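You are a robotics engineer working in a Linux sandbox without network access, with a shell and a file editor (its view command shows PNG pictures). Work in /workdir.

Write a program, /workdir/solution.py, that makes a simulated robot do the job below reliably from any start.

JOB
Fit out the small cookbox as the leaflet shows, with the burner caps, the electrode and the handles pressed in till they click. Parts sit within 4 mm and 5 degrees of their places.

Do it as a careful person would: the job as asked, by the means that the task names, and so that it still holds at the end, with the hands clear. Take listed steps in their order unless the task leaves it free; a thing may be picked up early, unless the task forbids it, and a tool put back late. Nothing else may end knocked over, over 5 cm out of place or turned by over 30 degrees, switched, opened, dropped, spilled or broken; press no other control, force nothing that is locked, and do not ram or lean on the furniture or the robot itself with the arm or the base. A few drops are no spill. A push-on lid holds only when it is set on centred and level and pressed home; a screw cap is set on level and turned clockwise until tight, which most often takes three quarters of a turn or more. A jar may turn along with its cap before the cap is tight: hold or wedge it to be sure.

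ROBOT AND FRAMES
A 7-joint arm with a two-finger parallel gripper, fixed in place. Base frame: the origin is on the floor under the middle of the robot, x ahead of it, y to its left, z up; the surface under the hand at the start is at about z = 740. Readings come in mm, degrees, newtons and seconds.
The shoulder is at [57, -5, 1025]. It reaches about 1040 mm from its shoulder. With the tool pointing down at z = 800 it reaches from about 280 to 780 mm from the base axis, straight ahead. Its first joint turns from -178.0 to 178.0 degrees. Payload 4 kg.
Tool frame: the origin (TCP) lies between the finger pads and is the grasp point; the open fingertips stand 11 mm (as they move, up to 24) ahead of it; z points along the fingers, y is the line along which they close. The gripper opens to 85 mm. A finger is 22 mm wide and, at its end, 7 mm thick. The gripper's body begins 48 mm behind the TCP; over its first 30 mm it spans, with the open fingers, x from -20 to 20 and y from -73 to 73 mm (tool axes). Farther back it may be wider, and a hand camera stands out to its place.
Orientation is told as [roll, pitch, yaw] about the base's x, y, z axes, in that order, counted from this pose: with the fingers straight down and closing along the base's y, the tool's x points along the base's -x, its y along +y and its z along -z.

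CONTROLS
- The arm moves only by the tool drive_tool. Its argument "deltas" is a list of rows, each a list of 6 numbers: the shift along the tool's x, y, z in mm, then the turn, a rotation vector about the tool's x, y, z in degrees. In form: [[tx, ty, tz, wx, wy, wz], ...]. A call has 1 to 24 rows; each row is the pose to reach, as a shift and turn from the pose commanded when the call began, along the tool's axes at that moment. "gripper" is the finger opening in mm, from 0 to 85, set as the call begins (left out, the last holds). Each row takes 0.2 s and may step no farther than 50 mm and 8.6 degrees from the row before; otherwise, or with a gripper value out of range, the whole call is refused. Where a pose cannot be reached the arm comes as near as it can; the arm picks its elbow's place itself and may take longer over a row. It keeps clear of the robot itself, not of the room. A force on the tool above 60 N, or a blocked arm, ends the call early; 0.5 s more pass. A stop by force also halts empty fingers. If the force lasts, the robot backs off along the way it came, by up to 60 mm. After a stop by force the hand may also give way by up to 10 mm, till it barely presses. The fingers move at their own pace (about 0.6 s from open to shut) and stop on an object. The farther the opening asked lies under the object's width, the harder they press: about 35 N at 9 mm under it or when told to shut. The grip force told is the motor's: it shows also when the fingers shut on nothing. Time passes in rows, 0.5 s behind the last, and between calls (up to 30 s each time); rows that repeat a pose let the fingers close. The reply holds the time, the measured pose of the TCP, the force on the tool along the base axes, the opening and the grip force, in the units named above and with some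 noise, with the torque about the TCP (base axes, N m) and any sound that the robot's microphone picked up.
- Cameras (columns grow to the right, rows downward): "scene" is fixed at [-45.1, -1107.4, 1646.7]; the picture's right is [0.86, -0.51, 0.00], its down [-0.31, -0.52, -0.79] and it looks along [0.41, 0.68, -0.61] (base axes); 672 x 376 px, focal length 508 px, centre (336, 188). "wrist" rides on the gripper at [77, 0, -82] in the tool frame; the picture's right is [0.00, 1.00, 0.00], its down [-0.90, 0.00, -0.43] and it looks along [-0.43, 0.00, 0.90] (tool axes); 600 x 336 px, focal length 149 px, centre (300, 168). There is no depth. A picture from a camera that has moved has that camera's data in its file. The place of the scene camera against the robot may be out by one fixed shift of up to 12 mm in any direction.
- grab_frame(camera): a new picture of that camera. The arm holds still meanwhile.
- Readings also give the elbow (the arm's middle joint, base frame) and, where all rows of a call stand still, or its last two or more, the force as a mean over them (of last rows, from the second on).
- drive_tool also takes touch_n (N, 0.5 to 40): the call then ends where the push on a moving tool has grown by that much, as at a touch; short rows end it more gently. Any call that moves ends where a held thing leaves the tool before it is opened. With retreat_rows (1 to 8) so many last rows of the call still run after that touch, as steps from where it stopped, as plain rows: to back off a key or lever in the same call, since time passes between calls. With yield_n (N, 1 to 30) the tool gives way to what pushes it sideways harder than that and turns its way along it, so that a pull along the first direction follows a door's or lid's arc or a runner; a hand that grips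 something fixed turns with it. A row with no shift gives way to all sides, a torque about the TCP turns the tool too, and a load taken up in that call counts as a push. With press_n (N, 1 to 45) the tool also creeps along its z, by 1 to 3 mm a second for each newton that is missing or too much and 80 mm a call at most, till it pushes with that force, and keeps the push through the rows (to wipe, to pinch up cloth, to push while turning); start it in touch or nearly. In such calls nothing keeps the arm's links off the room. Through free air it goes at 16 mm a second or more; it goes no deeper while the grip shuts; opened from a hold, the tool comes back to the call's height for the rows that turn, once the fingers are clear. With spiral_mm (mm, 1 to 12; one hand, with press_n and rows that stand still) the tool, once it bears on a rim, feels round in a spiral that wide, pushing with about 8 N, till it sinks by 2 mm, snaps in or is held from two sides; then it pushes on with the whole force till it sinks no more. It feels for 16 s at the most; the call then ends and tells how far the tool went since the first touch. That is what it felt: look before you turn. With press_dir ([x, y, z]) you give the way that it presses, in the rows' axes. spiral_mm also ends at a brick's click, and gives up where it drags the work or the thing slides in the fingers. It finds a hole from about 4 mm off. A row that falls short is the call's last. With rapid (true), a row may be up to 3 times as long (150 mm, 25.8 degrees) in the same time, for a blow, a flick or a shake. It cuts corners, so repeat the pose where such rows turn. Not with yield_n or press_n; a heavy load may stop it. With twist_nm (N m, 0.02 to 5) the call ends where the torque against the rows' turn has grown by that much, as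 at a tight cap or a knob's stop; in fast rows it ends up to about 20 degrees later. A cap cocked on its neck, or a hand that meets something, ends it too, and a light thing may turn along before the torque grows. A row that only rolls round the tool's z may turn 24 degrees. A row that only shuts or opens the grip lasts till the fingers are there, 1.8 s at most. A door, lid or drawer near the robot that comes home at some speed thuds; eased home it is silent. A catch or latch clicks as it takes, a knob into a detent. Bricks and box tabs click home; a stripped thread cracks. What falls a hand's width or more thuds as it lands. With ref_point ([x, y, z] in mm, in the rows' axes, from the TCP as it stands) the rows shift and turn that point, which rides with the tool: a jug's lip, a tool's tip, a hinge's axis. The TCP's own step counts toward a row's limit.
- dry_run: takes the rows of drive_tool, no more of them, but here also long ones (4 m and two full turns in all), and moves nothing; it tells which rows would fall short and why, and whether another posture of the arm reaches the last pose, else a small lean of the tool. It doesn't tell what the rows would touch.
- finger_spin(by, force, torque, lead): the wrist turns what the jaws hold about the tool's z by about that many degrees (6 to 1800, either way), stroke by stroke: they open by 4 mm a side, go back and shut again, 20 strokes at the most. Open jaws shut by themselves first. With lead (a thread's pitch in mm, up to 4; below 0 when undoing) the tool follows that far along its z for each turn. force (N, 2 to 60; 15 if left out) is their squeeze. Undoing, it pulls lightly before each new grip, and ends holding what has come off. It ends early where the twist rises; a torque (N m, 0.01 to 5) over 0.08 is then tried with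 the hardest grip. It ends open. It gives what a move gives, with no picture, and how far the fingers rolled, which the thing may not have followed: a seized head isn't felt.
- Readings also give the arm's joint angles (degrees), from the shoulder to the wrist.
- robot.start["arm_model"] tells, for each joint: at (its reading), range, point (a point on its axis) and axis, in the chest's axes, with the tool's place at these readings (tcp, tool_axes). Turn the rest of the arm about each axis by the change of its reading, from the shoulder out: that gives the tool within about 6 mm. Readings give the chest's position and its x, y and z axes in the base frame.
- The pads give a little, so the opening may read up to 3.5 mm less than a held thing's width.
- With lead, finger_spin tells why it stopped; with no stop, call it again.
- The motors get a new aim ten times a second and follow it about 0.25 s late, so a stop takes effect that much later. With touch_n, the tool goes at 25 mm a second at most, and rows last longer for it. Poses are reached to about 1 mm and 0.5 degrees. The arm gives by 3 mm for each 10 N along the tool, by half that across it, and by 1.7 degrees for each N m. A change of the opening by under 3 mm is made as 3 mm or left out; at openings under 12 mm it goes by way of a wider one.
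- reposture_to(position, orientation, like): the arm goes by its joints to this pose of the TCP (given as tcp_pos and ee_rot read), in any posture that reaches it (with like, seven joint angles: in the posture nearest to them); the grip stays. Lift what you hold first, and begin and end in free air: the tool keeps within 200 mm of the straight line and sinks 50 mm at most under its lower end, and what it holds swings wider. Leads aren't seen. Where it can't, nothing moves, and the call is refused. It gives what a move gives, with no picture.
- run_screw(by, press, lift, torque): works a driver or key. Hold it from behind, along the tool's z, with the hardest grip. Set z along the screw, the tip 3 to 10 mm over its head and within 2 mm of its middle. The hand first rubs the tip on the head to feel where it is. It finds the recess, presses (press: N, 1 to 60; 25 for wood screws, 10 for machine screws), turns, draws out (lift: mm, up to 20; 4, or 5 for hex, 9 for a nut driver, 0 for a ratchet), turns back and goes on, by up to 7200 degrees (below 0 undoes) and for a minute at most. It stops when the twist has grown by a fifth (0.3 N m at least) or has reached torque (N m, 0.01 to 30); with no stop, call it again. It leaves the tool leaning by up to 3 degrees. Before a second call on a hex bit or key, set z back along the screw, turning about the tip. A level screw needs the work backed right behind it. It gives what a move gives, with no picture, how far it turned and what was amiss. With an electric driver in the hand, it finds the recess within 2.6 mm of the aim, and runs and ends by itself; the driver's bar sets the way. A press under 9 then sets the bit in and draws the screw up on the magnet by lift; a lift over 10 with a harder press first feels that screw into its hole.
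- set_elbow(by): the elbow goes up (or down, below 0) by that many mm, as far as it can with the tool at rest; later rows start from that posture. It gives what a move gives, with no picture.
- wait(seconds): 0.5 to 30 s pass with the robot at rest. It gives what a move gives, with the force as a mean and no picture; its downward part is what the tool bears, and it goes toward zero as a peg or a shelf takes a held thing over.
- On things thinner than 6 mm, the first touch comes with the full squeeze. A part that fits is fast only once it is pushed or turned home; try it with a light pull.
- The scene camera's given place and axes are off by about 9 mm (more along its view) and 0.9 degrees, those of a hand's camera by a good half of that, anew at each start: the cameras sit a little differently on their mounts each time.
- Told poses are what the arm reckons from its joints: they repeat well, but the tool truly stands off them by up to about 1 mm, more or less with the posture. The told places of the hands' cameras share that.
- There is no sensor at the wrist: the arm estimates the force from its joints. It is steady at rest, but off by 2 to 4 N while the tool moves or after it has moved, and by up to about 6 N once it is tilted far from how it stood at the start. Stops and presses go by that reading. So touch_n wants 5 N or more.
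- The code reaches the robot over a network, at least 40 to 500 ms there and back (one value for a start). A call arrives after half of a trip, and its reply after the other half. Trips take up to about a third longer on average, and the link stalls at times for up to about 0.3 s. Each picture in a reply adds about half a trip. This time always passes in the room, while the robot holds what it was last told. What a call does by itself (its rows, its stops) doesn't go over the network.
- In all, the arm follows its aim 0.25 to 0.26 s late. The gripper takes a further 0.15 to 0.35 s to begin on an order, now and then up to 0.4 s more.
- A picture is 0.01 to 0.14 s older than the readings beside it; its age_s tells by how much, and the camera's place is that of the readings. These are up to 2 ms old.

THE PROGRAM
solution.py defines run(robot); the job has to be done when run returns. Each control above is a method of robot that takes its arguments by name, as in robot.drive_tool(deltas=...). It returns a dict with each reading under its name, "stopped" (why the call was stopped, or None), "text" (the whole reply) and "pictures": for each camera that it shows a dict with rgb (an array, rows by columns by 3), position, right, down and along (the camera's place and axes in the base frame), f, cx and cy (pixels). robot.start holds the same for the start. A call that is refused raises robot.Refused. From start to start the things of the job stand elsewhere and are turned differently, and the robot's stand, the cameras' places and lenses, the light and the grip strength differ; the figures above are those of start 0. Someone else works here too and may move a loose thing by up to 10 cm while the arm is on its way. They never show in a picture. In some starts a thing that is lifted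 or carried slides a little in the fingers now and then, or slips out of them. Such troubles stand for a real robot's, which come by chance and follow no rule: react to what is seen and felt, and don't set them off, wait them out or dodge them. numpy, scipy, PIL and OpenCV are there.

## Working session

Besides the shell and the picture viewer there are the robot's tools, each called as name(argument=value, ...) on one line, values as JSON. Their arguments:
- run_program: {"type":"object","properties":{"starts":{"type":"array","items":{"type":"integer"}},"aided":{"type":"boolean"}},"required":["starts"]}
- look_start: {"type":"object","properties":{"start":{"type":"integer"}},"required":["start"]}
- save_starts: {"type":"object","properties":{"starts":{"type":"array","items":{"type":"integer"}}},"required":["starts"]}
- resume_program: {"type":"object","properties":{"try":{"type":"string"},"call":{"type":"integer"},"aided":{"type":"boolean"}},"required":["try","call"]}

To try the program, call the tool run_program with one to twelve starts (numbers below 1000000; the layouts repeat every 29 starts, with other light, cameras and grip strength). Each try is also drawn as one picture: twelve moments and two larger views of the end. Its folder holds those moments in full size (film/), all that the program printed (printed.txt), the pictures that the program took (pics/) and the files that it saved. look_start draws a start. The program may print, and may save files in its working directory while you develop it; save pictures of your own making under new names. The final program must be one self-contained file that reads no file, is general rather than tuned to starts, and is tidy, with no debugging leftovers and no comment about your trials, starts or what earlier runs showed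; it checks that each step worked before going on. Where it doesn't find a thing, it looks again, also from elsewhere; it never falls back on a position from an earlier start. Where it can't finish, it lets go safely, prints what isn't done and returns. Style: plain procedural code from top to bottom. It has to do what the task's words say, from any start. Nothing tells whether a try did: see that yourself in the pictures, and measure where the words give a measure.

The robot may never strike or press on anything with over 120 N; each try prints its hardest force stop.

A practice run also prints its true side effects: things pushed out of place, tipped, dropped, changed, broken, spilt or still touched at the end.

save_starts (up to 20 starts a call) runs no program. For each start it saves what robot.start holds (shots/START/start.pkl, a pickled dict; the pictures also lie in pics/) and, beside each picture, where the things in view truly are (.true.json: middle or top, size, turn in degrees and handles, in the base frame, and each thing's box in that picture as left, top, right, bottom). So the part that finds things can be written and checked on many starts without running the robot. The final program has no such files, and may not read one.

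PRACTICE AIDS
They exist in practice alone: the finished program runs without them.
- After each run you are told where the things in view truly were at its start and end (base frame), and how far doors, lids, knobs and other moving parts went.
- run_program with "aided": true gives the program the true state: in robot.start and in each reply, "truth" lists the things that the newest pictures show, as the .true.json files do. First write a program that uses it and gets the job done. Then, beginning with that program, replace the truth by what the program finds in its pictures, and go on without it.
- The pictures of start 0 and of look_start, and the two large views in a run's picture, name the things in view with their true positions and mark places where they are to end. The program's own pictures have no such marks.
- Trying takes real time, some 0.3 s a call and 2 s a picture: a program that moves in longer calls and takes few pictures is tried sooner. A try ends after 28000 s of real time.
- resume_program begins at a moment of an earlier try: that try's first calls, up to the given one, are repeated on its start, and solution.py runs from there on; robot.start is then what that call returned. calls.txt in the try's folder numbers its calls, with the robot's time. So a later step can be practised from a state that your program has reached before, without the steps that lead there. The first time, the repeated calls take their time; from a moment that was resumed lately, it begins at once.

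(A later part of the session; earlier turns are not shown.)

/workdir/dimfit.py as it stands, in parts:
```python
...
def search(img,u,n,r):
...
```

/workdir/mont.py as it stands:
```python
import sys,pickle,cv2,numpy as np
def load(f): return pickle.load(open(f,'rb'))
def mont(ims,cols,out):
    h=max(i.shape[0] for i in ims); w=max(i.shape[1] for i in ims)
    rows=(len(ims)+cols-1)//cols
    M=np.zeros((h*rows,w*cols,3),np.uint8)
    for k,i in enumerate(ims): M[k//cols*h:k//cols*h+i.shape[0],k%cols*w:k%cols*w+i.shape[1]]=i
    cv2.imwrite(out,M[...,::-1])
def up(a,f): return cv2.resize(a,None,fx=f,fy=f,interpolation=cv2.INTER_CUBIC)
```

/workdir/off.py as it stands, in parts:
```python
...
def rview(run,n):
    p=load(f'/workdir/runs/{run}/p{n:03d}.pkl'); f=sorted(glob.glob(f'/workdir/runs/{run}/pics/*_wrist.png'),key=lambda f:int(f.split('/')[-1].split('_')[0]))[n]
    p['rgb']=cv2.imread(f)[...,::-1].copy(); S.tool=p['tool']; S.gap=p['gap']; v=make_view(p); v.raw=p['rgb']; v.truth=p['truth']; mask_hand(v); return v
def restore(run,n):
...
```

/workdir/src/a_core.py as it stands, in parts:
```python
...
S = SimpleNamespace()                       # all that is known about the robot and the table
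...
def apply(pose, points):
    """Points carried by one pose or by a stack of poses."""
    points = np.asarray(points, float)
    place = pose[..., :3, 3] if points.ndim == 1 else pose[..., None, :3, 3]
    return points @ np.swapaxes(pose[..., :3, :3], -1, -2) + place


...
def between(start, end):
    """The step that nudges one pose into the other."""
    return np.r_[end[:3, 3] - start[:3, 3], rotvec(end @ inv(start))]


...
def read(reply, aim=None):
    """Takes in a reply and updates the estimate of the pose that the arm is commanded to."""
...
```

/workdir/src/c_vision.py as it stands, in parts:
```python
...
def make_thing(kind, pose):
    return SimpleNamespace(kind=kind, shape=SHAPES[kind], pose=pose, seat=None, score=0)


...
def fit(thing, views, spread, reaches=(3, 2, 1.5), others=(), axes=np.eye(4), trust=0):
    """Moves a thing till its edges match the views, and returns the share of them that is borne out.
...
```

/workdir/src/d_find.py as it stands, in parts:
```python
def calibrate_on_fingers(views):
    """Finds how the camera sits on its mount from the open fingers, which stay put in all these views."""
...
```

```bash
cd /workdir; cat > odd.py <<'E'
import sys,glob,re,numpy as np
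def arr(s): return np.array([float(x) for x in s.split()])
for f in sorted(glob.glob(f'/workdir/runs/{sys.argv[1]}*/log.txt'),key=lambda f:int(f.split('start')[1].split('/')[0])):
    L=open(f).read().split('\n'); s=int(f.split('start')[1].split('/')[0]); print('==',f.split('/')[-2],'L%d'%(s%29),L[-2].strip()); kind=''; n=0
    for l in L:
        m=re.search(r'>> (\w+) (\w+)',l)
        if m: kind=m.group(2)
        t=re.search(r'TRUE\[([^\]]*)\]',l); e=abs(arr(t.group(1))).max() if t else 0
        bad=any(w in l for w in('left the tool','out of reach','FAILED','NONE','REPOSTURE','Error','pick (False','seat False','slide False','lay False','press (False','check_box False','sits_right False','thud','blocked','above 60','locate','>> lay','>> slide')) or ('survey' in l and int(l.split()[2][1:])>25)
        bad|=('study' in l and e>3) or ('look_in_hand' in l and e>2.2) or ('sits_right' in l and (e>2.5 or not re.search(r' t[012] ',l)))
        if '>> slide' in l and len(sys.argv)>2: bad=False
        if bad and n<14:
            n+=1; l=re.sub(r'\s+',' ',l); l=re.sub(r' F \[.*','',l) if 'left the' in l else l
            print('  ',kind[:3],l[:135])
E
python odd.py 015
```

```text
== 015_start0 L0 718 c459 p158  END cpu 110
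   ten  486 c294 p107 >> slide tent cost 6.3 lean 16,16 grip [ 0. 7. 24.4] to [104.1 296. 12.4] yaw113 tilt0
   han  650 c406 p144 look_in_hand [ 0.3 -0. 0.6 -0. -0.3 -0. ] s0.79 TRUE[0.9 1.1 2.3] y-0.3 t0 
== 015_start1 L1 875 c555 p184  END cpu 133
   tub  321 c182 p70 >> slide tube cost 5.7 lean 0,0 grip [ 0. 8. 29.7] to [-155.3 176.6 7. ] yaw98 tilt0
   han  696 c446 p155 >> lay handle cost 23.0 lean 58,32 grip [-6. 13.7 -0. ] to [-188. 486. 45.] yaw88 tilt90
   han  696 c446 p155 travel ('FAILED', '[-274.9 309.8 226.7] yaw-90 tilt122', '[-344.6 244.7 80.4] yaw88 tilt180') 
   han  696 c446 p155 reach_for ('NONE', 's0.54', 'TRUE[0.5 1.5 0.4] y0.7 t90') 
   han  696 c446 p155 pick (False, 0.0) 
   han  705 c452 p158 >> lay handle cost 25.9 lean 58,32 grip [ 4. 13.7 -0. ] to [-188. 486. 45.] yaw88 tilt90
   han  728 c460 p160 travel ('FAILED', '[-189.2 479.4 243.5] yaw30 tilt148', '[-274.2 300.1 46.1] yaw-91 tilt122') 
   han  728 c460 p160 lay False 
   han  748 c474 p164 >> lay handle cost 19.6 lean 58,32 grip [-16. 13.7 -0. ] to [-50. 324. 45.] yaw88 tilt90
   han  791 c497 p170 >> lay handle cost 8.4 lean 45,45 grip [-14. 0. 31.7] to [-48. 278. 17.] yaw-90 tilt0
== 015_start2 L2 901 c542 p176  END cpu 110
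   han  743 c453 p153 seat False 
   han  765 c467 p157 >> lay handle cost 70.6 lean 32,58 grip [-10. 17.7 0. ] to [-50. 260. 45.] yaw19 tilt90
   han  787 c478 p160 look_in_hand [-1.2 0. 1.2 -0. -0.3 -0. ] s0.69 TRUE[-0.3 0.5 3.4] y-4.3 t90 
   han  806 c489 p163 >> lay handle cost 21.2 lean 32,32 grip [ 16. -13.7 -0. ] to [ 0. -264. 45.] yaw19 tilt90
== 015_start3 L3 1098 c717 p220  END cpu 141
   bur  150 c83 p37 >> lay burner cost 9.4 lean 14,20 grip [ 5. -13.1 15.6] to [-180. 492. 13.] yaw60 tilt20
   bur  170 c93 p40 look_in_hand [-0. -0.4 -1.2 0. 1. -0.4] s0.40 TRUE[-0.3 0.8 -2.8] y-2.3 t14 
   bur  188 c104 p43 >> lay burner cost 6.7 lean 22,22 grip [-13.5 -7.5 20.6] to [-180. 494. 10.5] yaw30 tilt1
   bur  239 c132 p51 ! stopped in row 3: the held thing left the tool
   bur  241 c132 p51 pick (False, 4.0) 
   cap  392 c226 p81 next_move NONE tube [9s]
   tub  409 c232 p84 >> slide tube cost 6.0 lean 0,0 grip [ 0. 8. 29.7] to [-153.7 176. 7. ] yaw96 tilt0
   ten  577 c339 p119 reach_for ('NONE', 's0.00', 'TRUE[-60.3 -58. -0.5] y-0.7 t0') 
   ten  577 c339 p119 pick (False, 56.9) 
   gra  717 c439 p155 >> slide grate cost 7.0 lean 20,20 grip [-26.8 64. 23.7] to [ -17.8 -323.5 5.1] yaw0 tilt0
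   gra  756 c462 p161 ! stopped in row 4: the held thing left the tool
   gra  757 c462 p161 travel ('FAILED', '[ 0.4 -67.2 126. ] yaw-0 tilt180', '[ -17.4 -324.7 118.5] yaw1 tilt180') 
   gra  757 c462 p161 seat False 
   gra  798 c490 p168 look_in_hand [ 1.4 0. 0.5 0. -2.4 -0.1] s0.60 TRUE[-3.5 0.6 0.5] y-0.1 t3 
== 015_start4 L4 841 c499 p176  END cpu 146
   tub  357 c187 p70 look_in_hand [-0.4 0.1 2.8 0. -0.8 0.1] s0.74 TRUE[ 0.5 -1.2 3. ] y0.3 t0 
   ten  538 c303 p110 >> slide tent cost 6.3 lean 16,16 grip [ 0. 7. 24.4] to [ 82.7 284. 12.4] yaw112 tilt0
   gra  691 c402 p139 look_in_hand [ 1.2 0. 0.3 0. -2.3 -0. ] s0.49 TRUE[-2.7 0.6 1.6] y0.0 t3 
   gra  698 c407 p139 seat False 
   gra  703 c410 p140 look_in_hand [-0.6 0.2 5.1 -0.1 -8.7 0.1] s0.51 TRUE[-2.6 1.5 2. ] y0.2 t9 
   gra  741 c436 p146 ! stopped in row 2: the held thing left the tool
   gra  742 c436 p146 travel ('FAILED', '[ -0. 67.1 132.3] yaw0 tilt180', '[ -0.2 67.4 134.4] yaw0 tilt180') 
   gra  742 c436 p146 seat False 
   gra  746 c438 p146 next_move NONE grate 
   gra  771 c458 p156 survey 10 
   gra  771 c458 p156 next_move NONE grate 
   gra  802 c478 p166 survey 10 
   gra  802 c478 p166 next_move NONE grate 
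   gra  833 c498 p176 survey 10 
== 015_start5 L5 996 c505 p170  END cpu 141
   bur  173 c71 p33 look_in_hand [-0. 0.1 -0.4 -0. 0.5 0. ] s0.34 TRUE[-0.1 -1. -2.3] y0.2 t7 
   bur  185 c79 p34 look_in_hand [-0.4 0.5 -2.8 -0. 1.4 0.2] s0.34 TRUE[ 0.1 0. -3.7] y-0.1 t8 
   bur  197 c87 p35 look_in_hand [-0. -0.1 1.1 0. -0.3 -0. ] s0.39 TRUE[-0.4 -1.1 -2.9] y-0.1 t6 
   bur  207 c92 p35 seat False 
   cap  356 c173 p61 ! stopped in row 5: the held thing left the tool
   cap  358 c173 p61 travel ('FAILED', '[62.3 71.7 86.4] yaw0 tilt170', '[ -19.4 -221.4 141.1] yaw38 tilt170') 
   cap  358 c173 p61 seat False 
   cap  392 c191 p67 look_in_hand [ 0. 0. -1.5 -0. 0.3 0. ] s0.57 TRUE[-0.3 -0.1 -3. ] t0 
   cap  482 c246 p82 next_move NONE tube [9s]
   cap  503 c252 p85 study tube [-151.3 -73.2 7. ] yaw97 tilt0 s1.13 TRUE[-0.2 9.7 0.8] y-0.5 t0 ripple 4 0.110 views 3 
   tub  515 c258 p87 look_in_hand [-0.2 0. 0.1 0. -0. 0. ] s0.18 TRUE[-2.5 9.1 -1.5] y1.5 t5 
   tub  522 c262 p88 look_in_hand [0.8 0. 5.8 0. 9.1 0. ] s0.39 TRUE[-0.9 8.8 4.5] y0.9 t13 
   tub  544 c276 p92 sits_right True [ 0.1 3.3 0.1 0.1 -0. -0.4] s0.62 TRUE[0.2 4. 1.6] y0.0 t0 
   ten  726 c377 p128 >> slide tent cost 7.6 lean 24,24 grip [ 0. 10.3 23.2] to [-15. 320. 12.5] yaw99 tilt0
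== 015_start6 L6 926 c546 p175  END cpu 123
   tub  419 c214 p75 seat False 
   han  865 c502 p164 seat False 
== 015_start7 L7 778 c473 p162  END cpu 103
   tub  323 c175 p67 >> slide tube cost 5.9 lean 0,0 grip [ 0. 8. 29.7] to [-270.7 -177.6 7. ] yaw92 tilt0
   ten  528 c308 p111 >> slide tent cost 7.5 lean 19,19 grip [-28.3 7.4 25.9] to [ 5.1 289.1 12.5] yaw105 tilt0
== 015_start8 L8 1073 c615 p201  END cpu 162
   bur  131 c62 p29 ! stopped in row 4: the held thing left the tool
   bur  132 c62 p29 travel ('FAILED', '[-11.4 72.1 92. ] yaw0 tilt180', '[-166.4 336.7 125. ] yaw-90 tilt177') 
   bur  132 c62 p29 seat False 
   bur  217 c105 p45 study burner [-191.8 320.5 20.6] yaw-58 tilt92 s1.01 TRUE[1. 1. 3.4] y-11.0 t104 ripple 3 0.072 views 3 
   bur  217 c105 p45 >> lay burner cost 14.3 lean 42,31 grip [-13.5 -16.8 14.1] to [-180. 494. 13.] yaw60 tilt20
   bur  235 c111 p47 look_in_hand [ 1.2 -0.4 0.3 -0. -0. -0. ] s0.32 TRUE[1.6 2.2 3. ] y-10.5 t103 
   bur  248 c116 p48 look_in_hand [ 0.1 -0.2 -0.3 0. 0.3 -0.2] s0.35 TRUE[ 0.8 -1.7 3.1] y-5.0 t30 
   bur  270 c127 p51 >> lay burner cost 6.2 lean 22,22 grip [-28.5 -7.5 20.6] to [-180. 494. 10.5] yaw60 tilt1
   tub  474 c240 p87 >> slide tube cost 6.9 lean 0,0 grip [ 0. 8. 29.7] to [-171.9 188.5 7. ] yaw80 tilt0
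   ten  715 c382 p133 ! heard: thud / stopped in row 8: the held thing left the tool
   ten  717 c382 p133 travel ('FAILED', '[ -0.4 -72.1 124.4] yaw0 tilt180', '[-79.9 219.6 135.6] yaw73 tilt180') 
   ten  717 c382 p133 seat False 
   gra  793 c432 p151 ! stopped in row 3: the held thing left the tool
   gra  796 c432 p151 pick (False, 16.4) 
== 015_start9 L9 386 c198 p78  END cpu 105
   cap  280 c153 p61 reach_for ('NONE', 's0.01', 'TRUE[ 1. 92.3 0.6] t0') 
   cap  280 c153 p61 pick (False, 28.1) 
   cap  315 c173 p69 ! heard: thud / stopped in row 9: the held thing left the tool
   cap  318 c173 p69 travel ('FAILED', '[67.9 72.1 84.2] yaw-0 tilt180', '[-41.1 11.6 139.3] yaw-6 tilt180') 
   cap  318 c173 p69 seat False 
   cap  321 c175 p69 next_move NONE cap 
   cap  339 c182 p72 study cap [-42.1 10.7 8.8] yaw24 tilt0 s0.00 TRUE[-14.2 -31.9 14.6] t90 views 3 
   cap  339 c182 p72 next_move NONE cap 
   cap  362 c190 p75 study cap [-45.1 9.8 8.8] yaw24 tilt0 s0.00 TRUE[-11.1 -31. 14.6] t90 views 3 
   cap  362 c190 p75 next_move NONE cap 
   cap  380 c197 p78 study cap [-45.5 9.7 8.8] yaw24 tilt0 s0.00 TRUE[-10.8 -30.9 14.6] t90 views 3 
   cap  380 c197 p78 next_move NONE cap 
```

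```bash
cd /workdir && cat > lg.sh <<'E'
awk -v a=$2 -v b=$3 '$1>=a && $1<=b' runs/$1/log.txt | sed 's/  */ /g; s/array//; s/\[ /[/g' | grep -v "${4:-zzz}" | cut -c1-150
E
bash lg.sh 015_start5 726 800 | head -14; echo; bash lg.sh 015_start2 715 765 check_box; echo; bash lg.sh 015_start6 835 866 check_box;echo; bash lg.sh 015_start4 665 700 check_box; echo;  bash lg.sh 015_start3 775 850 check_box; bash lg.sh 015_start6 380 420 check_box
```

```text
 726 c377 p128 study tent [125. 320. 12.5] yaw99 tilt0 s1.32 TRUE[-0.2 -0. 0.3] y0.2 t0 views 3 
 726 c377 p128 >> slide tent cost 7.6 lean 24,24 grip [0. 10.3 23.2] to [-15. 320. 12.5] yaw99 tilt0
 736 c381 p129 reach_for (([0.2, -0. , -0. ]), 's0.78', 'TRUE[-0.2 -0. 0.3] y0.2 t0') 
 741 c383 p129 feel (True, 'left 3.3', '') 
 752 c388 p129 slide True 
 761 c394 p132 update_things +tent [-158.9 604.1 10. ] yaw0 tilt145 s0.43 TRUE[285.8 -283.1 2.8] y9.1 t0; -tent 
 761 c394 p132 next_move NONE tent 
 773 c400 p135 update_things -tent 

 721 c436 p151 feel (True, 'left 7.7', ([-0.7, 154.8, 94.7])) 
 725 c440 p152 look_in_hand [0.1 -0. 0.3 -0. 0.2 0. ] s0.69 TRUE[0.5 1. 1.3] y-1.2 t8 
 731 c444 p152 feel (True, 'left 7.6', ([0. , 154.5, 94.6])) 
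 735 c448 p153 look_in_hand [0.1 -0. 0.4 0. 0.1 0. ] s0.69 TRUE[0.5 0.4 1.4] y-1.3 t8 
 742 c452 p153 feel (True, 'left 7.4', ([0. , 155.1, 94.4])) 
 743 c453 p153 seat False 
 747 c456 p154 look_in_hand [-0.3 -0. -0.7 -0. 0.4 0. ] s0.75 TRUE[0.1 0.6 0.4] y-0.6 t8 
 752 c459 p154 feel (True, 'left 0.3', ([-52.1, 260.1, 17.5])) 
 755 c461 p154 lay True 
 755 c461 p154 put_aside False 
 765 c467 p157 update_things +handle [-37.9 237.9 9.8] yaw30 tilt90 s1.01 TRUE[0. -1.6 0.4] y0.5 t90; -handle 
 765 c467 p157 study handle [-38.1 237.8 10. ] yaw30 tilt90 s1.00 TRUE[0.2 -1.5 0.2] y0.5 t90 views 3 
 765 c467 p157 >> lay handle cost 70.6 lean 32,58 grip [-10. 17.7 0. ] to [-50. 260. 45.] yaw19 tilt90

 835 c481 p162 look_in_hand [-0.1 -0.1 0.2 -0. -0. -0. ] s0.80 TRUE[-0.1 0.7 1.1] y-0.0 t0 
 842 c485 p162 feel (True, 'left 3.9', ([-0.3, -155. , 90.9])) 
 846 c489 p163 look_in_hand [-0.3 -0. 0.1 -0. 0.1 -0. ] s0.88 TRUE[0.1 0.4 0.5] y0.1 t1 
 853 c493 p163 feel (True, 'left 3.9', ([-0.7, -155.1, 90.9])) 
 857 c497 p164 look_in_hand [-0. 0. 0. 0. -0.1 0. ] s0.88 TRUE[0.6 -0.3 0.7] y0.5 t0 
 864 c501 p164 feel (True, 'left 4.7', ([-0.3, -155.2, 91.7])) 
 865 c502 p164 seat False 

 665 c382 p136 look_in_hand [0. 0.1 0.8 -0.1 0. 0.1] s0.56 TRUE[-0.2 -0.7 0.5] y0.0 t0 
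 667 c383 p136 pick (True, 30.5) 
 672 c386 p137 look_in_hand [1.3 -0. 4.2 0. 0.1 -0. ] s0.54 TRUE[-0.6 0.5 1. ] y0.2 t0 
 678 c390 p137 feel (True, 'left 5.1', ([0.1, 67.4, 91.6])) 
 682 c394 p138 look_in_hand [0.5 -0.2 0.4 0.1 -2.5 -0.2] s0.49 TRUE[-1.9 -0.3 1.4] y-0.3 t2 
 688 c398 p138 feel (True, 'left 4.6', ([0.2, 67.5, 91.1])) 
 691 c402 p139 look_in_hand [1.2 0. 0.3 0. -2.3 -0. ] s0.49 TRUE[-2.7 0.6 1.6] y0.0 t3 
 697 c406 p139 feel (True, 'left 4.4', ([0.1, 67.7, 90.9])) 
 698 c407 p139 seat False 

 775 c474 p165 reach_for (([0.2, -0.1, -0. ]), 's0.58', 'TRUE[0.9 0.7 -0.8] y0.3 t0') 
 779 c477 p166 look_in_hand [0.6 -0.2 1.1 0. -0.1 -0.1] s0.58 TRUE[2. 0.7 -0. ] y0.3 t0 
 780 c478 p166 pick (True, 30.4) 
 789 c482 p167 look_in_hand [-0.1 0.6 0.1 -0.2 -0.3 0.2] s0.57 TRUE[-2.1 0.4 0.4] y-0.0 t0 
 795 c486 p167 feel (True, 'left 5.0', ([-0.6, -67.6, 91.5])) 
 798 c490 p168 look_in_hand [1.4 0. 0.5 0. -2.4 -0.1] s0.60 TRUE[-3.5 0.6 0.5] y-0.1 t3 
 804 c494 p168 feel (True, 'left 4.5', ([-0.7, -67.4, 91. ])) 
 808 c498 p169 look_in_hand [0.9 -0.1 0.3 0. -2.9 -0.1] s0.56 TRUE[-4. 0.8 1. ] y-0.2 t3 
 814 c502 p169 feel (True, 'left 4.4', ([1.3, -68. , 90.9])) 
 815 c503 p169 seat False 
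 819 c506 p170 look_in_hand [2.5 -0.1 0.8 -0. -1.7 0.1] s0.52 TRUE[-6.3 3.9 1. ] y0.0 t3 
 825 c509 p170 feel (True, 'left -0.9', ([-111.5, -324.5, 3.8])) 
 827 c511 p170 lay True 
 827 c511 p170 put_aside False 
 838 c517 p173 study grate [-112.6 -324.1 5.4] yaw150 tilt0 s1.50 TRUE[-5.6 3.5 -0.4] y0.1 t0 views 3 
 838 c517 p173 >> seat grate cost 0.0 lean 0,0 grip [0. 0. 20.] to [-0.5 -67.1 86.9] yaw180 tilt0
 841 c520 p174 reach_for (([-0.5, 0.3, -0. ]), 's0.59', 'TRUE[-5.6 3.5 -0.4] y0.1 t0') 
 845 c523 p175 look_in_hand [0.6 0.1 -0.1 -0. -0.9 0. ] s0.56 TRUE[-5.6 3.8 -0.7] y0.1 t0 
 847 c524 p175 pick (True, 30.4) 
 381 c189 p72 pick (True, 12.0) 
 391 c193 p73 look_in_hand [0.1 0. 0.9 0. 0.5 0. ] s0.73 TRUE[-1. -0.3 0.5] y0.3 t0 
 398 c197 p73 feel (True, 'left 6.8', ([20. , -0.3, 43.8])) 
 401 c201 p74 look_in_hand [0. 0. 0.3 0. 0.1 0. ] s0.72 TRUE[-1.1 -0.1 0.4] y0.5 t1 
 408 c205 p74 feel (True, 'left 6.6', ([20. , 0.1, 43.4])) 
 411 c209 p75 look_in_hand [-0. -0. 0.2 0. 0. 0. ] s0.71 TRUE[-0.9 -0.3 0.9] y0.5 t1 
 418 c213 p75 feel (True, 'left 6.5', ([19.8, -0.2, 43.4])) 
 419 c214 p75 seat False 
```

```bash
cd /workdir && cat > t.py <<'E'
from off import *
for s in map(int,sys.argv[1:]):
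    run=f'015_start{s}'; restore(run,25); M=S.mount.copy(); B=S.box.pose
    V=[rview(run,n) for n in range(1,11)]; W=[]
    for n in range(5,76):
        v=rview(run,n); st=load(f'runs/{run}/p{n:03d}.pkl')['state']
        if not st['held'] and norm(v.told[:2,3]-B[:2,3])<260: W.append(v)
    o=[]
    def rep_(b): 
        c=S.camera; o.append('%s%s b%s'%(*[(apply(c@S.mount@inv(M)@inv(c),p)-p).round(1) for p in(np.array([0,0,20.]),np.array([0,0,70.]))],between(B,b.pose)[:3].round(1)))
    for tr,vs in((.3,W),(3,W),(.3,W[:10])):
        calibrate_on_fingers(V); b=make_thing('box',B); fit(b,vs,(20,20,3,.001,.001,5),(2,1.5,1.5),trust=tr); rep_(b)
    print(s,len(W),' | '.join(o),flush=True)
E
export OMP_NUM_THREADS=1; python t.py 0 1 2 3 4 > /tmp/a.txt & python t.py 5 6 7 8 9; wait; cat /tmp/a.txt; bash lg.sh 015_start4 670 700 | grep check_box;  bash lg.sh 015_start6 380 420 | grep check_box; bash lg.sh 015_start6 830 866 | grep check_box
```

```text
5 36 [ 0. -0.  0.][ 0.1 -0.1  0. ] b[0.7 0.1 0.4] | [0. 0. 0.][ 0. -0.  0.] b[0.7 0.1 0.4] | [0. 0. 0.][ 0. -0.  0.] b[-0.1  0.   0.1]
6 41 [ 0.  -0.  -0.1][-0.  -0.  -0.1] b[-0.2  0.   0. ] | [ 0.2 -0.  -0.1][ 0.1  0.  -0.1] b[-0.  0. -0.] | [ 0. -0. -0.][-0.  0. -0.] b[-0.  0. -0.]
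7 35 [ 0.   0.1 -0. ][ 0.1  0.  -0. ] b[-0.1  0.1  0.2] | [ 0.1  0.2 -0.1][ 0.1  0.2 -0.1] b[-0.   0.1  0.2] | [ 0.  0. -0.][ 0. -0. -0.] b[-0.1  0.   0.1]
8 28 [ 0. -0. -0.][ 0. -0. -0.] b[-0.  -0.1  0. ] | [ 0. -0.  0.][ 0. -0.  0.] b[-0. -0.  0.] | [ 0. -0. -0.][ 0. -0. -0.] b[ 0. -0.  0.]
9 40 [ 0.2  0.  -0.2][ 0.2  0.1 -0.2] b[-0.1  0.   0.2] | [ 0.4  0.1 -0.1][ 0.3  0.1 -0.1] b[-0.1  0.   0. ] | [ 0.  0. -0.][ 0.  0. -0.] b[-0.1  0.1  0.1]
0 39 [ 0.   0.1 -0.1][-0.  -0.  -0.1] b[-0.2  0.2  0. ] | [ 0.2  0.2 -0.3][ 0.1  0.1 -0.3] b[-0.1  0.1  0.2] | [ 0.   0.1 -0. ][ 0. -0. -0.] b[-0.1  0.1  0. ]
1 42 [ 0.2  0.  -0.1][ 0.2 -0.  -0.1] b[-0.4 -0.2  0.1] | [ 0.5  0.2 -0.4][ 0.4  0.1 -0.4] b[-0.2 -0.1  0.3] | [ 0.1  0.  -0. ][ 0.1  0.  -0. ] b[-0.2 -0.1  0.1]
2 37 [ 0.2  0.  -0.1][ 0.1 -0.  -0.1] b[-0.3  0.  -0.1] | [ 0.4  0.1 -0.5][ 0.3  0.  -0.5] b[-0.1 -0.   0.2] | [ 0.1  0.  -0. ][ 0. -0. -0.] b[-0.2  0.  -0.1]
3 31 [ 0.  0. -0.][ 0.  -0.1 -0. ] b[-0.   0.   0.1] | [0.  0.2 0.1][0.1 0.1 0.1] b[-0. -0. -0.] | [ 0.  0. -0.][ 0.  -0.1 -0. ] b[-0. -0.  0.]
4 42 [ 0.1  0.  -0.1][ 0.  -0.  -0.1] b[-0.3  0.  -0.3] | [ 0.4  0.1 -0.2][ 0.2  0.1 -0.2] b[-0.1 -0.1 -0.2] | [ 0.1  0.  -0.1][ 0.1  0.  -0.1] b[-0.3 -0.  -0.1]
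 672 c386 p137 check_box True [-0.3 -0.1 0. ] s0.36 TRUE[0.4 0.2] y-0.0 t0 
 682 c394 p138 check_box True [0.1 -0.1 0.1] s0.37 TRUE[0.3 0.3] y-0.1 t0 
 691 c402 p139 check_box True [-0.1 -0.2 -0. ] s0.35 TRUE[0.4 0.5] y-0.1 t0 
 391 c193 p73 check_box True [0.5 0.2 -0. ] s0.32 TRUE[-1.3 0.1] y0.2 t0 
 401 c201 p74 check_box True [-0.3 0.1 0. ] s0.33 TRUE[-1. 0.] y0.2 t0 
 411 c209 p75 check_box True [0.1 0.1 -0. ] s0.32 TRUE[-1.1 -0. ] y0.2 t0 
 835 c481 p162 check_box True [0.5 0.4 -0.1] s0.58 TRUE[-1.7 -0.1] y0.3 t0 
 846 c489 p163 check_box True [-0. 0. -0.1] s0.55 TRUE[-1.7 -0.2] y0.3 t0 
 857 c497 p164 check_box True [-0.2 -0.2 0.1] s0.56 TRUE[-1.5 0.1] y0.2 t0 
```

```bash
cd /workdir && ls && wc -l src/*.py && cat mk.sh && cat src/a_core.py src/b_shapes.py
```

```text
base.py
box2.pkl
boxes.pkl
cal.pkl
collect.py
det.sh
det_a.pkl
det_b.pkl
dev.py
dimfit.py
ed.py
exp.py
exph.py
fitbox2.py
fitpad.py
fitparts.py
lay.py
lg.sh
lst.py
mk.sh
mont.py
odd.py
off.py
old
pics
pl.sh
runs
shots
show.py
solution.py
src
start0
t.py
t1.py
t2.py
t3.py
t4.py
t5.py
t6.py
v
  187 src/a_core.py
  172 src/b_shapes.py
  163 src/c_vision.py
   16 src/d_find.py
  238 src/e_parts.py
  315 src/f_plan.py
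  125 src/g_look.py
  266 src/h_act.py
 1482 total
cd /workdir; cat src/*.py > solution.py; [ "$1" = final ] || cat dev.py >> solution.py; python -c "import ast;ast.parse(open('solution.py').read())" && wc -l solution.py
"""Fits out the small cookbox: burners, caps, tube, electrode, tents, grates and handles.

Poses are 4x4 matrices in the base frame; lengths are in mm and angles in degrees.
"""
from functools import cache
from itertools import product
from types import SimpleNamespace

import cv2
import numpy as np
from numpy.linalg import inv, norm
from scipy.spatial import ConvexHull
from scipy.spatial.transform import Rotation

S = SimpleNamespace()                       # all that is known about the robot and the table

DOWN = np.diag([-1.0, 1.0, -1.0, 1.0])      # fingers straight down, closing along y
UPPER_ARM, FOREARM, HAND = 420.8, 314.4, 309.5
CONTRAST = np.array([[0.33, 1.5, 0], [0.34, -1.5, -1.5], [0.33, 0, 1.5]])      # rgb to light, red, blue
CELL = 2
PLAN = np.moveaxis(np.mgrid[-420:420:CELL, -680:680:CELL, :1][..., 0], 0, -1)    # map cells around the cookbox
POSE_NOISE = np.diag(np.square([0.35, 0.35, 0.35, 0.2, 0.2, 0.2]))


# ---------------------------------------------------------------- poses

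def shift(x=0.0, y=0.0, z=0.0):
    pose = np.eye(4)
    pose[:3, 3] = x, y, z
    return pose


def turn(x=0.0, y=0.0, z=0.0):
    """The rotation by this rotation vector."""
    pose = np.eye(4)
    pose[:3, :3] = cv2.Rodrigues(np.radians([x, y, z], dtype=float))[0]
    return pose


def rotvec(pose):
    return Rotation.from_matrix(pose[..., :3, :3]).as_rotvec(degrees=True)


def apply(pose, points):
    """Points carried by one pose or by a stack of poses."""
    points = np.asarray(points, float)
    place = pose[..., :3, 3] if points.ndim == 1 else pose[..., None, :3, 3]
    return points @ np.swapaxes(pose[..., :3, :3], -1, -2) + place


def nudged(pose, step):
    """The pose shifted by step[:3] and turned in place by step[3:], in the outer axes."""
    result = turn(*step[3:]) @ pose
    result[:3, 3] = pose[:3, 3] + step[:3]
    return result


def between(start, end):
    """The step that nudges one pose into the other."""
    return np.r_[end[:3, 3] - start[:3, 3], rotvec(end @ inv(start))]


def around(pose, axes=np.eye(4), **ranges):
    """A stack of poses near this one: x, y, z shift along the axes, roll, pitch, yaw turn about them.

    Each range is (extent either way, step).
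    """
    values = [np.arange(-extent, extent + step / 2, step)
              for extent, step in (ranges.get(name, (0, 1)) for name in ("x", "y", "z", "roll", "pitch", "yaw"))]
    shifts, turns = (np.array(list(product(*three))) @ axes[:3, :3].T for three in (values[:3], values[3:]))
    poses = np.repeat([turn(*angles) @ pose for angles in turns], len(shifts), axis=0)
    poses[:, :3, 3] = pose[:3, 3] + np.tile(shifts, (len(turns), 1))
    return poses


def wrapped(angle):
    return (angle + 180) % 360 - 180


def unit(vectors):
    return vectors / np.maximum(norm(vectors, axis=-1, keepdims=True), 1e-9)


def lean_and_yaw(pose):
    """Splits a rotation into a yaw followed by a lean about a level axis."""
    axis = np.cross([0, 0, 1], pose[:3, 2])
    lean = unit(axis) * np.degrees(np.arctan2(norm(axis), pose[2, 2]))
    level = turn(*-lean) @ pose
    return lean, np.degrees(np.arctan2(level[1, 0], level[0, 0]))


# ---------------------------------------------------------------- the arm

def bearing(points):
    """Direction and level distance from the shoulder."""
    d = np.asarray(points)[..., :2] - S.shoulder[:2]
    return np.degrees(np.arctan2(d[..., 1], d[..., 0])), norm(d, axis=-1)


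def arm_cost(poses):
    """How awkward tool poses are with the elbow up; infinite where they are out of reach."""
    along = poses[:, :3, 2]
    wrist = poses[:, :3, 3] - HAND * along - S.shoulder
    span = norm(wrist, axis=1)
    fold = (span ** 2 + FOREARM ** 2 - UPPER_ARM ** 2) / (2 * span * FOREARM)
    slope = np.arcsin(wrist[:, 2] / span) - np.arccos(np.clip(fold, -1, 1))
    outward = unit(wrist * [1, 1, 0])
    forearm = outward * np.cos(slope)[:, None] + np.outer(np.sin(slope), [0, 0, 1])
    bend = np.degrees(np.arccos(np.clip((forearm * along).sum(1), -1, 1)))
    side = np.cross([0, 0, 1], outward)
    hinge = np.cross(forearm, along)
    crook = (hinge * side).sum(1)
    hinge = hinge + 0.5 * side
    roll = np.degrees(np.arctan2((hinge * poses[:, :3, 0]).sum(1), -(hinge * poses[:, :3, 1]).sum(1)))
    cost = (roll / 160) ** 2 + np.maximum(abs(roll) - 150, 0) / 4
    cost += np.maximum(span - 705, 0) / 10 + np.maximum(275 - span, 0) / 12 + 6 * np.maximum(0.35 - crook, 0)
    return np.where((span > 251) & (span < 727) & (bend < 113) & (crook > 0.1), cost, np.inf)


def read(reply, aim=None):
    """Takes in a reply and updates the estimate of the pose that the arm is commanded to."""
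    S.reply = reply
    S.tool = shift(*reply["tcp_pos"])
    S.tool[:3, :3] = Rotation.from_euler("xyz", reply["ee_rot"], degrees=True).as_matrix()
    S.tool = S.tool @ DOWN
    S.gap = reply["finger_gap"]
    S.heard += " ".join(line for line in reply["text"].splitlines() if line.startswith("heard"))
    miss = np.zeros(6) if aim is None else between(aim, S.tool)
    if aim is None or reply["stopped"] or norm(miss[:3]) > 6 or norm(miss[3:]) > 3:
        S.aim, S.doubt = S.tool, POSE_NOISE
        return False
    lever = np.eye(6)
    lever[:3, 3:] = np.radians(np.cross(np.eye(3), aim[:3, 3] - S.aim[:3, 3]).T)
    doubt = lever @ S.doubt @ lever.T + 0.01 * POSE_NOISE
    gain = doubt @ inv(doubt + POSE_NOISE * (1 + (norm(reply["ft_force"]) / 6) ** 4))
    S.aim, S.doubt = nudged(aim, gain @ miss), doubt - gain @ doubt
    return True


def rows_for(poses):
    steps = [inv(S.aim) @ pose for pose in poses]
    return [np.r_[step[:3, 3], rotvec(step)].tolist() for step in steps]


def drive(poses, **options):
    """Runs through the poses, one per row. True if the arm got to the last of them."""
    for first in range(0, len(poses), 24):
        part = poses[first:first + 24]
        if not read(S.robot.drive_tool(deltas=rows_for(part), **options), part[-1]):
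            return False
    return True


def line(start, end, step=40.0):
    change = between(start, end)
    count = int(max(norm(change[:3]) / step, norm(change[3:]) / 7)) + 1
    return [nudged(start, change * (k + 1) / count) for k in range(count)]


def move(goal, step=40.0, **options):
    return drive(line(S.aim, goal, step), **options)


def set_gap(gap):
    drive([S.aim] * 2, gripper=float(np.clip(gap, 0, 85)))


def swing(start, goal):
    """Poses from start to goal that turn the hand the way round that its last joint allows."""
    (lean0, yaw0), (lean1, yaw1) = lean_and_yaw(start @ DOWN), lean_and_yaw(goal @ DOWN)
    middle0, middle1 = (bearing(apply(pose, [0, 0, -HAND]))[0] - 180 for pose in (start, goal))
    roll = S.reply["joint angles"][6]
    yaw0 = middle0 + roll + wrapped(yaw0 - middle0 - roll)
    yaw1 = middle1 + wrapped(yaw1 - middle1)
    way = goal[:3, 3] - start[:3, 3]
    count = int(max(norm(way) / 38, np.hypot(yaw1 - yaw0, norm(lean1 - lean0)) / 6.8)) + 1
    nearest = min(260, bearing(start[:3, 3])[1], bearing(goal[:3, 3])[1])
    poses = []
    for part in np.arange(1, count + 1) / count:
        place = start[:3, 3] + part * way
        out = place[:2] - S.shoulder[:2]
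        place[:2] += unit(out) * max(0, nearest - norm(out))
        lean, yaw = lean0 + part * (lean1 - lean0), yaw0 + part * (yaw1 - yaw0)
        poses.append(shift(*place) @ turn(*lean) @ turn(z=yaw) @ DOWN)
    return poses


# ---------------------------------------------------------------- shapes, as unions of convex solids

def block(x0, x1, y0, y1, z0, z1):
    return np.array(list(product((x0, x1), (y0, y1), (z0, z1))), float)


def ring(x, y, radius, z, sides=20):
    angles = np.arange(sides) * 2 * np.pi / sides
    return np.c_[x + radius * np.cos(angles), y + radius * np.sin(angles), np.full(sides, z)]


def oblong(x0, x1, y0, y1, z):
    return np.array([[x0, y0, z], [x1, y0, z], [x1, y1, z], [x0, y1, z]], float)


def post(x, y, radius, z0, z1):
    return np.r_[ring(x, y, radius, z0), ring(x, y, radius, z1)]


def rod(y, z, radius, x0, x1):
    return post(y, z, radius, x0, x1)[:, [2, 0, 1]]


def rounded(corners, radius):
    ball = np.concatenate([ring(0, 0, np.cos(a), np.sin(a), 12) for a in np.radians(range(-90, 91, 30))])
    core = corners - radius * np.sign(corners - corners.mean(0))
    return np.unique((core[:, None] + radius * ball).reshape(-1, 3).round(6), axis=0)


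def make_shape(solids, marks=(), spacing=2.5):
    """Face planes, edge samples and skin samples of solids; marks are outlines on upward faces."""
    planes, edges, skin = [], [], []
    for corners in solids:
        hull = ConvexHull(corners)
        normals = hull.equations[:, :3]
        planes.append(np.unique(hull.equations.round(5), axis=0))
        for i, triangle in enumerate(corners[hull.simplices]):
            n = int(np.ptp(triangle, axis=0).max() / spacing) + 1
            a, b = np.triu_indices(n + 1)
            skin.append(np.c_[a, b - a, n - b] @ triangle / n)
            edges += [(*np.delete(triangle, k, 0), normals[i], normals[j])
                      for k, j in enumerate(hull.neighbors[i]) if j > i and normals[i] @ normals[j] < 0.9999]
    for mark in marks:
        edges += [(a, b, (0, 0, 1), (0, 0, 0.5)) for a, b in zip(mark, np.roll(mark, 1, 0))]
    samples = []
    for a, b, left, right in edges:
        n = max(1, int(norm(b - a) / spacing))
        samples += [(a + (b - a) * (k + 0.5) / n, (b - a) / n, left, right) for k in range(n)]
    points, along, left, right = np.array(samples).swapaxes(0, 1)
    corners = np.concatenate(solids)
    skin = np.concatenate([corners, points, *skin])
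    skin = skin[np.unique((skin / spacing / 1.5).round(), axis=0, return_index=True)[1]]
    return SimpleNamespace(solids=solids, planes=planes, corners=corners, skin=skin, points=points, along=along,
                           left=left, right=right, sharp=(left * right).sum(1) < 0.8,
                           radius=norm(corners, axis=1).max())


def box_shape():
    """The cookbox: origin on the table under its middle, x to its back, y to its left."""
    solids = [block(-108.5, 108.5, -139.5, 139.5, 10.7, 14.6), post(-42.1, 0, 9.7, 14, 26.2)]
    marks = [ring(-42.1, 0, 3.8, 26.2)]
    for s in (1, -1):
        solids += [block(s * 104.4, s * 108.5, -139.5, 139.5, 10.7, 89.7),      # walls
                   block(-108.5, 108.5, s * 135.8, s * 139.5, 10.7, 89.7),
                   rod(s * 106.3, 89.7, 2.5, -139.5, 139.5)[:, [1, 0, 2]],      # rim
                   rod(s * 137.5, 89.7, 2.5, -108.5, 108.5),
                   block(-36, 36, s * 139.5, s * 166.2, 67.5, 77.6),            # handle bracket
                   block(s * 87.8, s * 104.4, -135.8, 135.8, 48.5, 52.5),       # tent ledge
                   block(-104.4, 104.4, s * 128.4, s * 135.8, 75.6, 80.7),      # grate ledges
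                   block(s * 99.5, s * 104.4, -135.8, 135.8, 75.6, 80.7),
                   block(57.3, 80.2, s * 60.5, s * 83.7, 14, 35.1),             # post and peg
                   post(68.5, s * 72, 2.2, 35, 48.5),
                   block(-75.9, -68.3, s * 59, s * 85, 14, 25.2),               # beds of cradle and fork
                   block(12.5, 27.3, s * 33.2, s * 38.8, 14, 29.7)]
        marks.append(oblong(-25.2, 25.2, s * 152, s * 158.4, 77.6))
        for t in (1, -1):
            solids += [block(-75.9, -68.3, s * 72 + t * 13.1, s * 72 + t * 17.7, 14, 41.6),
                       block(19.9 + t * 7.4, 19.9 + t * 11.7, s * 33.2, s * 38.8, 14, 39)]
            solids += [block(s * 89.4, s * 104.4, t * y - 1.5, t * y + 1.5, 52, 60.7) for y in (25.2, 46.8, 97.3)]
    return make_shape(solids, marks, 4)


@cache
def hand_shape(gap):
    """The gripper with its linkage, camera and wrist, in the tool frame."""
    half, tip = gap / 2, fingertip(gap)
    crank = np.arcsin(37 / 57.5) - np.arcsin((half - 5.7) / 57.5)
    inner, outer = (half + 7.5, tip - 44.5), (half + 25.5, tip - 51)
    knuckle = (30.6 + 31.5 * np.cos(crank) + 3.8 * np.sin(crank), -83.5 + 31.5 * np.sin(crank) - 3.8 * np.cos(crank))
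    links = (([inner, (half + 6, tip - 22)], 5.5, 8), ([inner, outer], 5.5, 13.5),
             ([inner, (13.2, -77.5)], 6, 19.5), ([outer, knuckle, (30.6, -83.5)], 6.5, 13.5))
    finger = [block(-11, 11, half, half + 7.5, tip - 38, tip)]
    finger += [np.concatenate([rod(y, z, radius, -width, width) for y, z in joints]) for joints, radius, width in links]
    body = [np.r_[oblong(-22, 22, -14, 14, -56), post(0, 0, 39, -66, -150)],
            post(0, 0, 48, -150, -350), block(40, 98, -22, 22, -73, -135)]
    return make_shape(finger + [solid * [1, -1, 1] for solid in finger] + body, spacing=4)


def pads_shape(gap):
    """The finger pads as the camera sees them, with their rounded tips and the brackets behind them."""
    half, tip = gap / 2, fingertip(gap)
    ends = [post(x, tip - 4.5, 4.5, half, half + 6.5)[:, [0, 2, 1]] for x in (-6.5, 6.5)]
    finger = [np.concatenate([*ends, oblong(-11, 11, half, half + 6.5, tip - 37)]),
              np.r_[oblong(-8, 8, half + 6, half + 8, tip - 11), block(-8, 8, half + 6, half + 12.5, tip - 19, tip - 44)]]
    return make_shape(finger + [solid * [1, -1, 1] for solid in finger], spacing=1.5)


def fingertip(gap):
    """How far the fingertips stand ahead of the TCP."""
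    return np.sqrt(57.5 ** 2 - (gap / 2 - 5.7) ** 2) - 33


def crossing(planes, origins, ways):
    """Where lines enter and leave a convex solid; they miss it where entry lies beyond exit."""
    rate = ways @ planes[:, :3].T
    at = -(origins @ planes[:, :3].T + planes[:, 3] + 0.05) / np.where(abs(rate) < 1e-9, 1e-9, rate)
    return np.where(rate < -1e-9, at, -1e9).max(-1), np.where(rate < -1e-9, 1e9, at).min(-1)


SHAPES = {
    "box": box_shape(),
    "burner": make_shape(
        [np.r_[rod(0, 0, 11.4, -82.5, -58), rod(0, 0, 9, -52, -52)], np.r_[rod(0, 0, 8.3, -52.5, 46), rod(0, 0, 3, 56, 56)],
         block(52.3, 82.3, -10.8, 10.8, -1.5, 1.6)], [ring(70.8, 0, 3.5, 1.6)]),
    "cap": make_shape([post(0, 0, 8, -8.75, 8.75)]),
    "tube": make_shape([block(-58.5, 58.5, -6, 6, -7, 7)]),
    "electrode": make_shape(
        [np.r_[post(0, 0, 7, -10.8, 9.2), ring(0, 0, 5, 12.7)], post(0, 0, 3.8, -20, -10), post(0, 0, 1, 12, 20)]),
    "tent": make_shape(
        [np.array([(x, s * y, z) for x in (-97, 97) for y, z in ((0, 12.2), (0, 10.4), (22, -3.4), (22, -5.2))])
         for s in (1, -1)] + [block(-97, 97, s * 20.5, s * 22, -12.4, -3.4) for s in (1, -1)]),
    "grate": make_shape(
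        [block(s * 98, s * 102.5, -66.5, 66.5, -5, 5) for s in (1, -1)]
        + [block(-99, 99, y - 2.5, y + 2.5, -5, 5) for y in 25.6 * np.arange(-2.5, 3)], spacing=4),
    "handle": make_shape([rounded(block(-45, 45, -10, 10, -6, 17), 4.7), block(-25, 25, -2.75, 2.75, -17, -5)]),
    "handle rack": make_shape(
        [block(-158, 158, -22.3, 22.3, 0, 17.2)], [oblong(x - 26, x + 26, -2.9, 2.9, 17.2) for x in (-81.7, 77.5)], 4),
    "burner rack": make_shape(
        [block(-63, 63, -45.5, 45.5, 0, 4.2)] + [block(x - 5, x + 5, -45.5, 45.5, 4, 10) for x in (-47, 37)]
        + [block(x - 5, x + 5, *y, 4, 20.5) for x in (-47, 37) for y in ((-45.5, -36.5), (-17.3, 17.3), (36.5, 45.5))]),
}


SHELL = make_shape([block(-110, 110, -141, 141, 5, 92), block(-36, 36, -167, 167, 67, 78)], spacing=50)
ON_SIDE = shift(z=10) @ turn(x=90)

# For each kind: how many there are, their colour and the height at which it shows best, how far off
# their height may be, the fit that is beyond doubt, and the ways in which they come to rest.
KINDS = {kind: SimpleNamespace(count=count, colour=colour, height=height, rise=rise, sure=sure, rests=rests)
         for kind, count, colour, height, rise, sure, rests in (
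    ("grate", 2, "black", 6, 0.02, 0.36, [shift(z=5)]),
    ("tent", 3, "glossy", 6, 0.02, 0.44, [shift(z=12.4), shift(z=10) @ turn(x=145), shift(z=10) @ turn(x=-145)]),
    ("burner", 2, "steel", 15, 4.5, 0.33, [shift(z=10.5) @ turn(z=yaw) @ turn(y=0.8) for yaw in (0, 180)]),
    ("handle", 2, "black", 15, 4.5, 0.48, [shift(z=17), ON_SIDE, turn(z=180) @ ON_SIDE, shift(z=17) @ turn(x=180)]),
    ("handle rack", 1, "wood", 15, 0.02, 0.3, [turn(z=yaw) for yaw in (0, 180)]),
    ("burner rack", 1, "wood", 6, 0.02, 0.27, [turn(z=yaw) for yaw in range(0, 360, 90)]),
    ("tube", 1, "copper", 6, 4.5, 0.35, [shift(z=7)]),
    ("cap", 2, "brass", 6, 4.5, 0.35,
     [shift(z=8.75)] + [shift(z=-2) @ turn(z=yaw) @ ON_SIDE for yaw in range(0, 180, 45)]),
    ("electrode", 1, "white", 30, 4.5, 0.26,
     [shift(z=20)] + [shift(z=-3) @ turn(z=yaw) @ ON_SIDE for yaw in range(0, 360, 45)]))}

# The steps of the leaflet: each kind's places in the cookbox, and the turn after which a part is the same again.
LEAFLET = {"burner": ([shift(-2.3, y, 37.5) for y in (72, -72)], 360),
           "cap": ([shift(68.5, y, 48) for y in (72, -72)], 30),
           "tube": ([shift(19.9, 0, 37) @ turn(z=90)], 180),
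           "electrode": ([shift(-42.1, 0, 37)], 30),
           "tent": ([shift(0, y, 65.5) for y in (0, 72, -72)], 180),
           "grate": ([shift(0, y, 86.5) for y in (67.5, -67.5)], 180),
           "handle": ([shift(0, y, 83) for y in (155.2, -155.2)], 180)}
```

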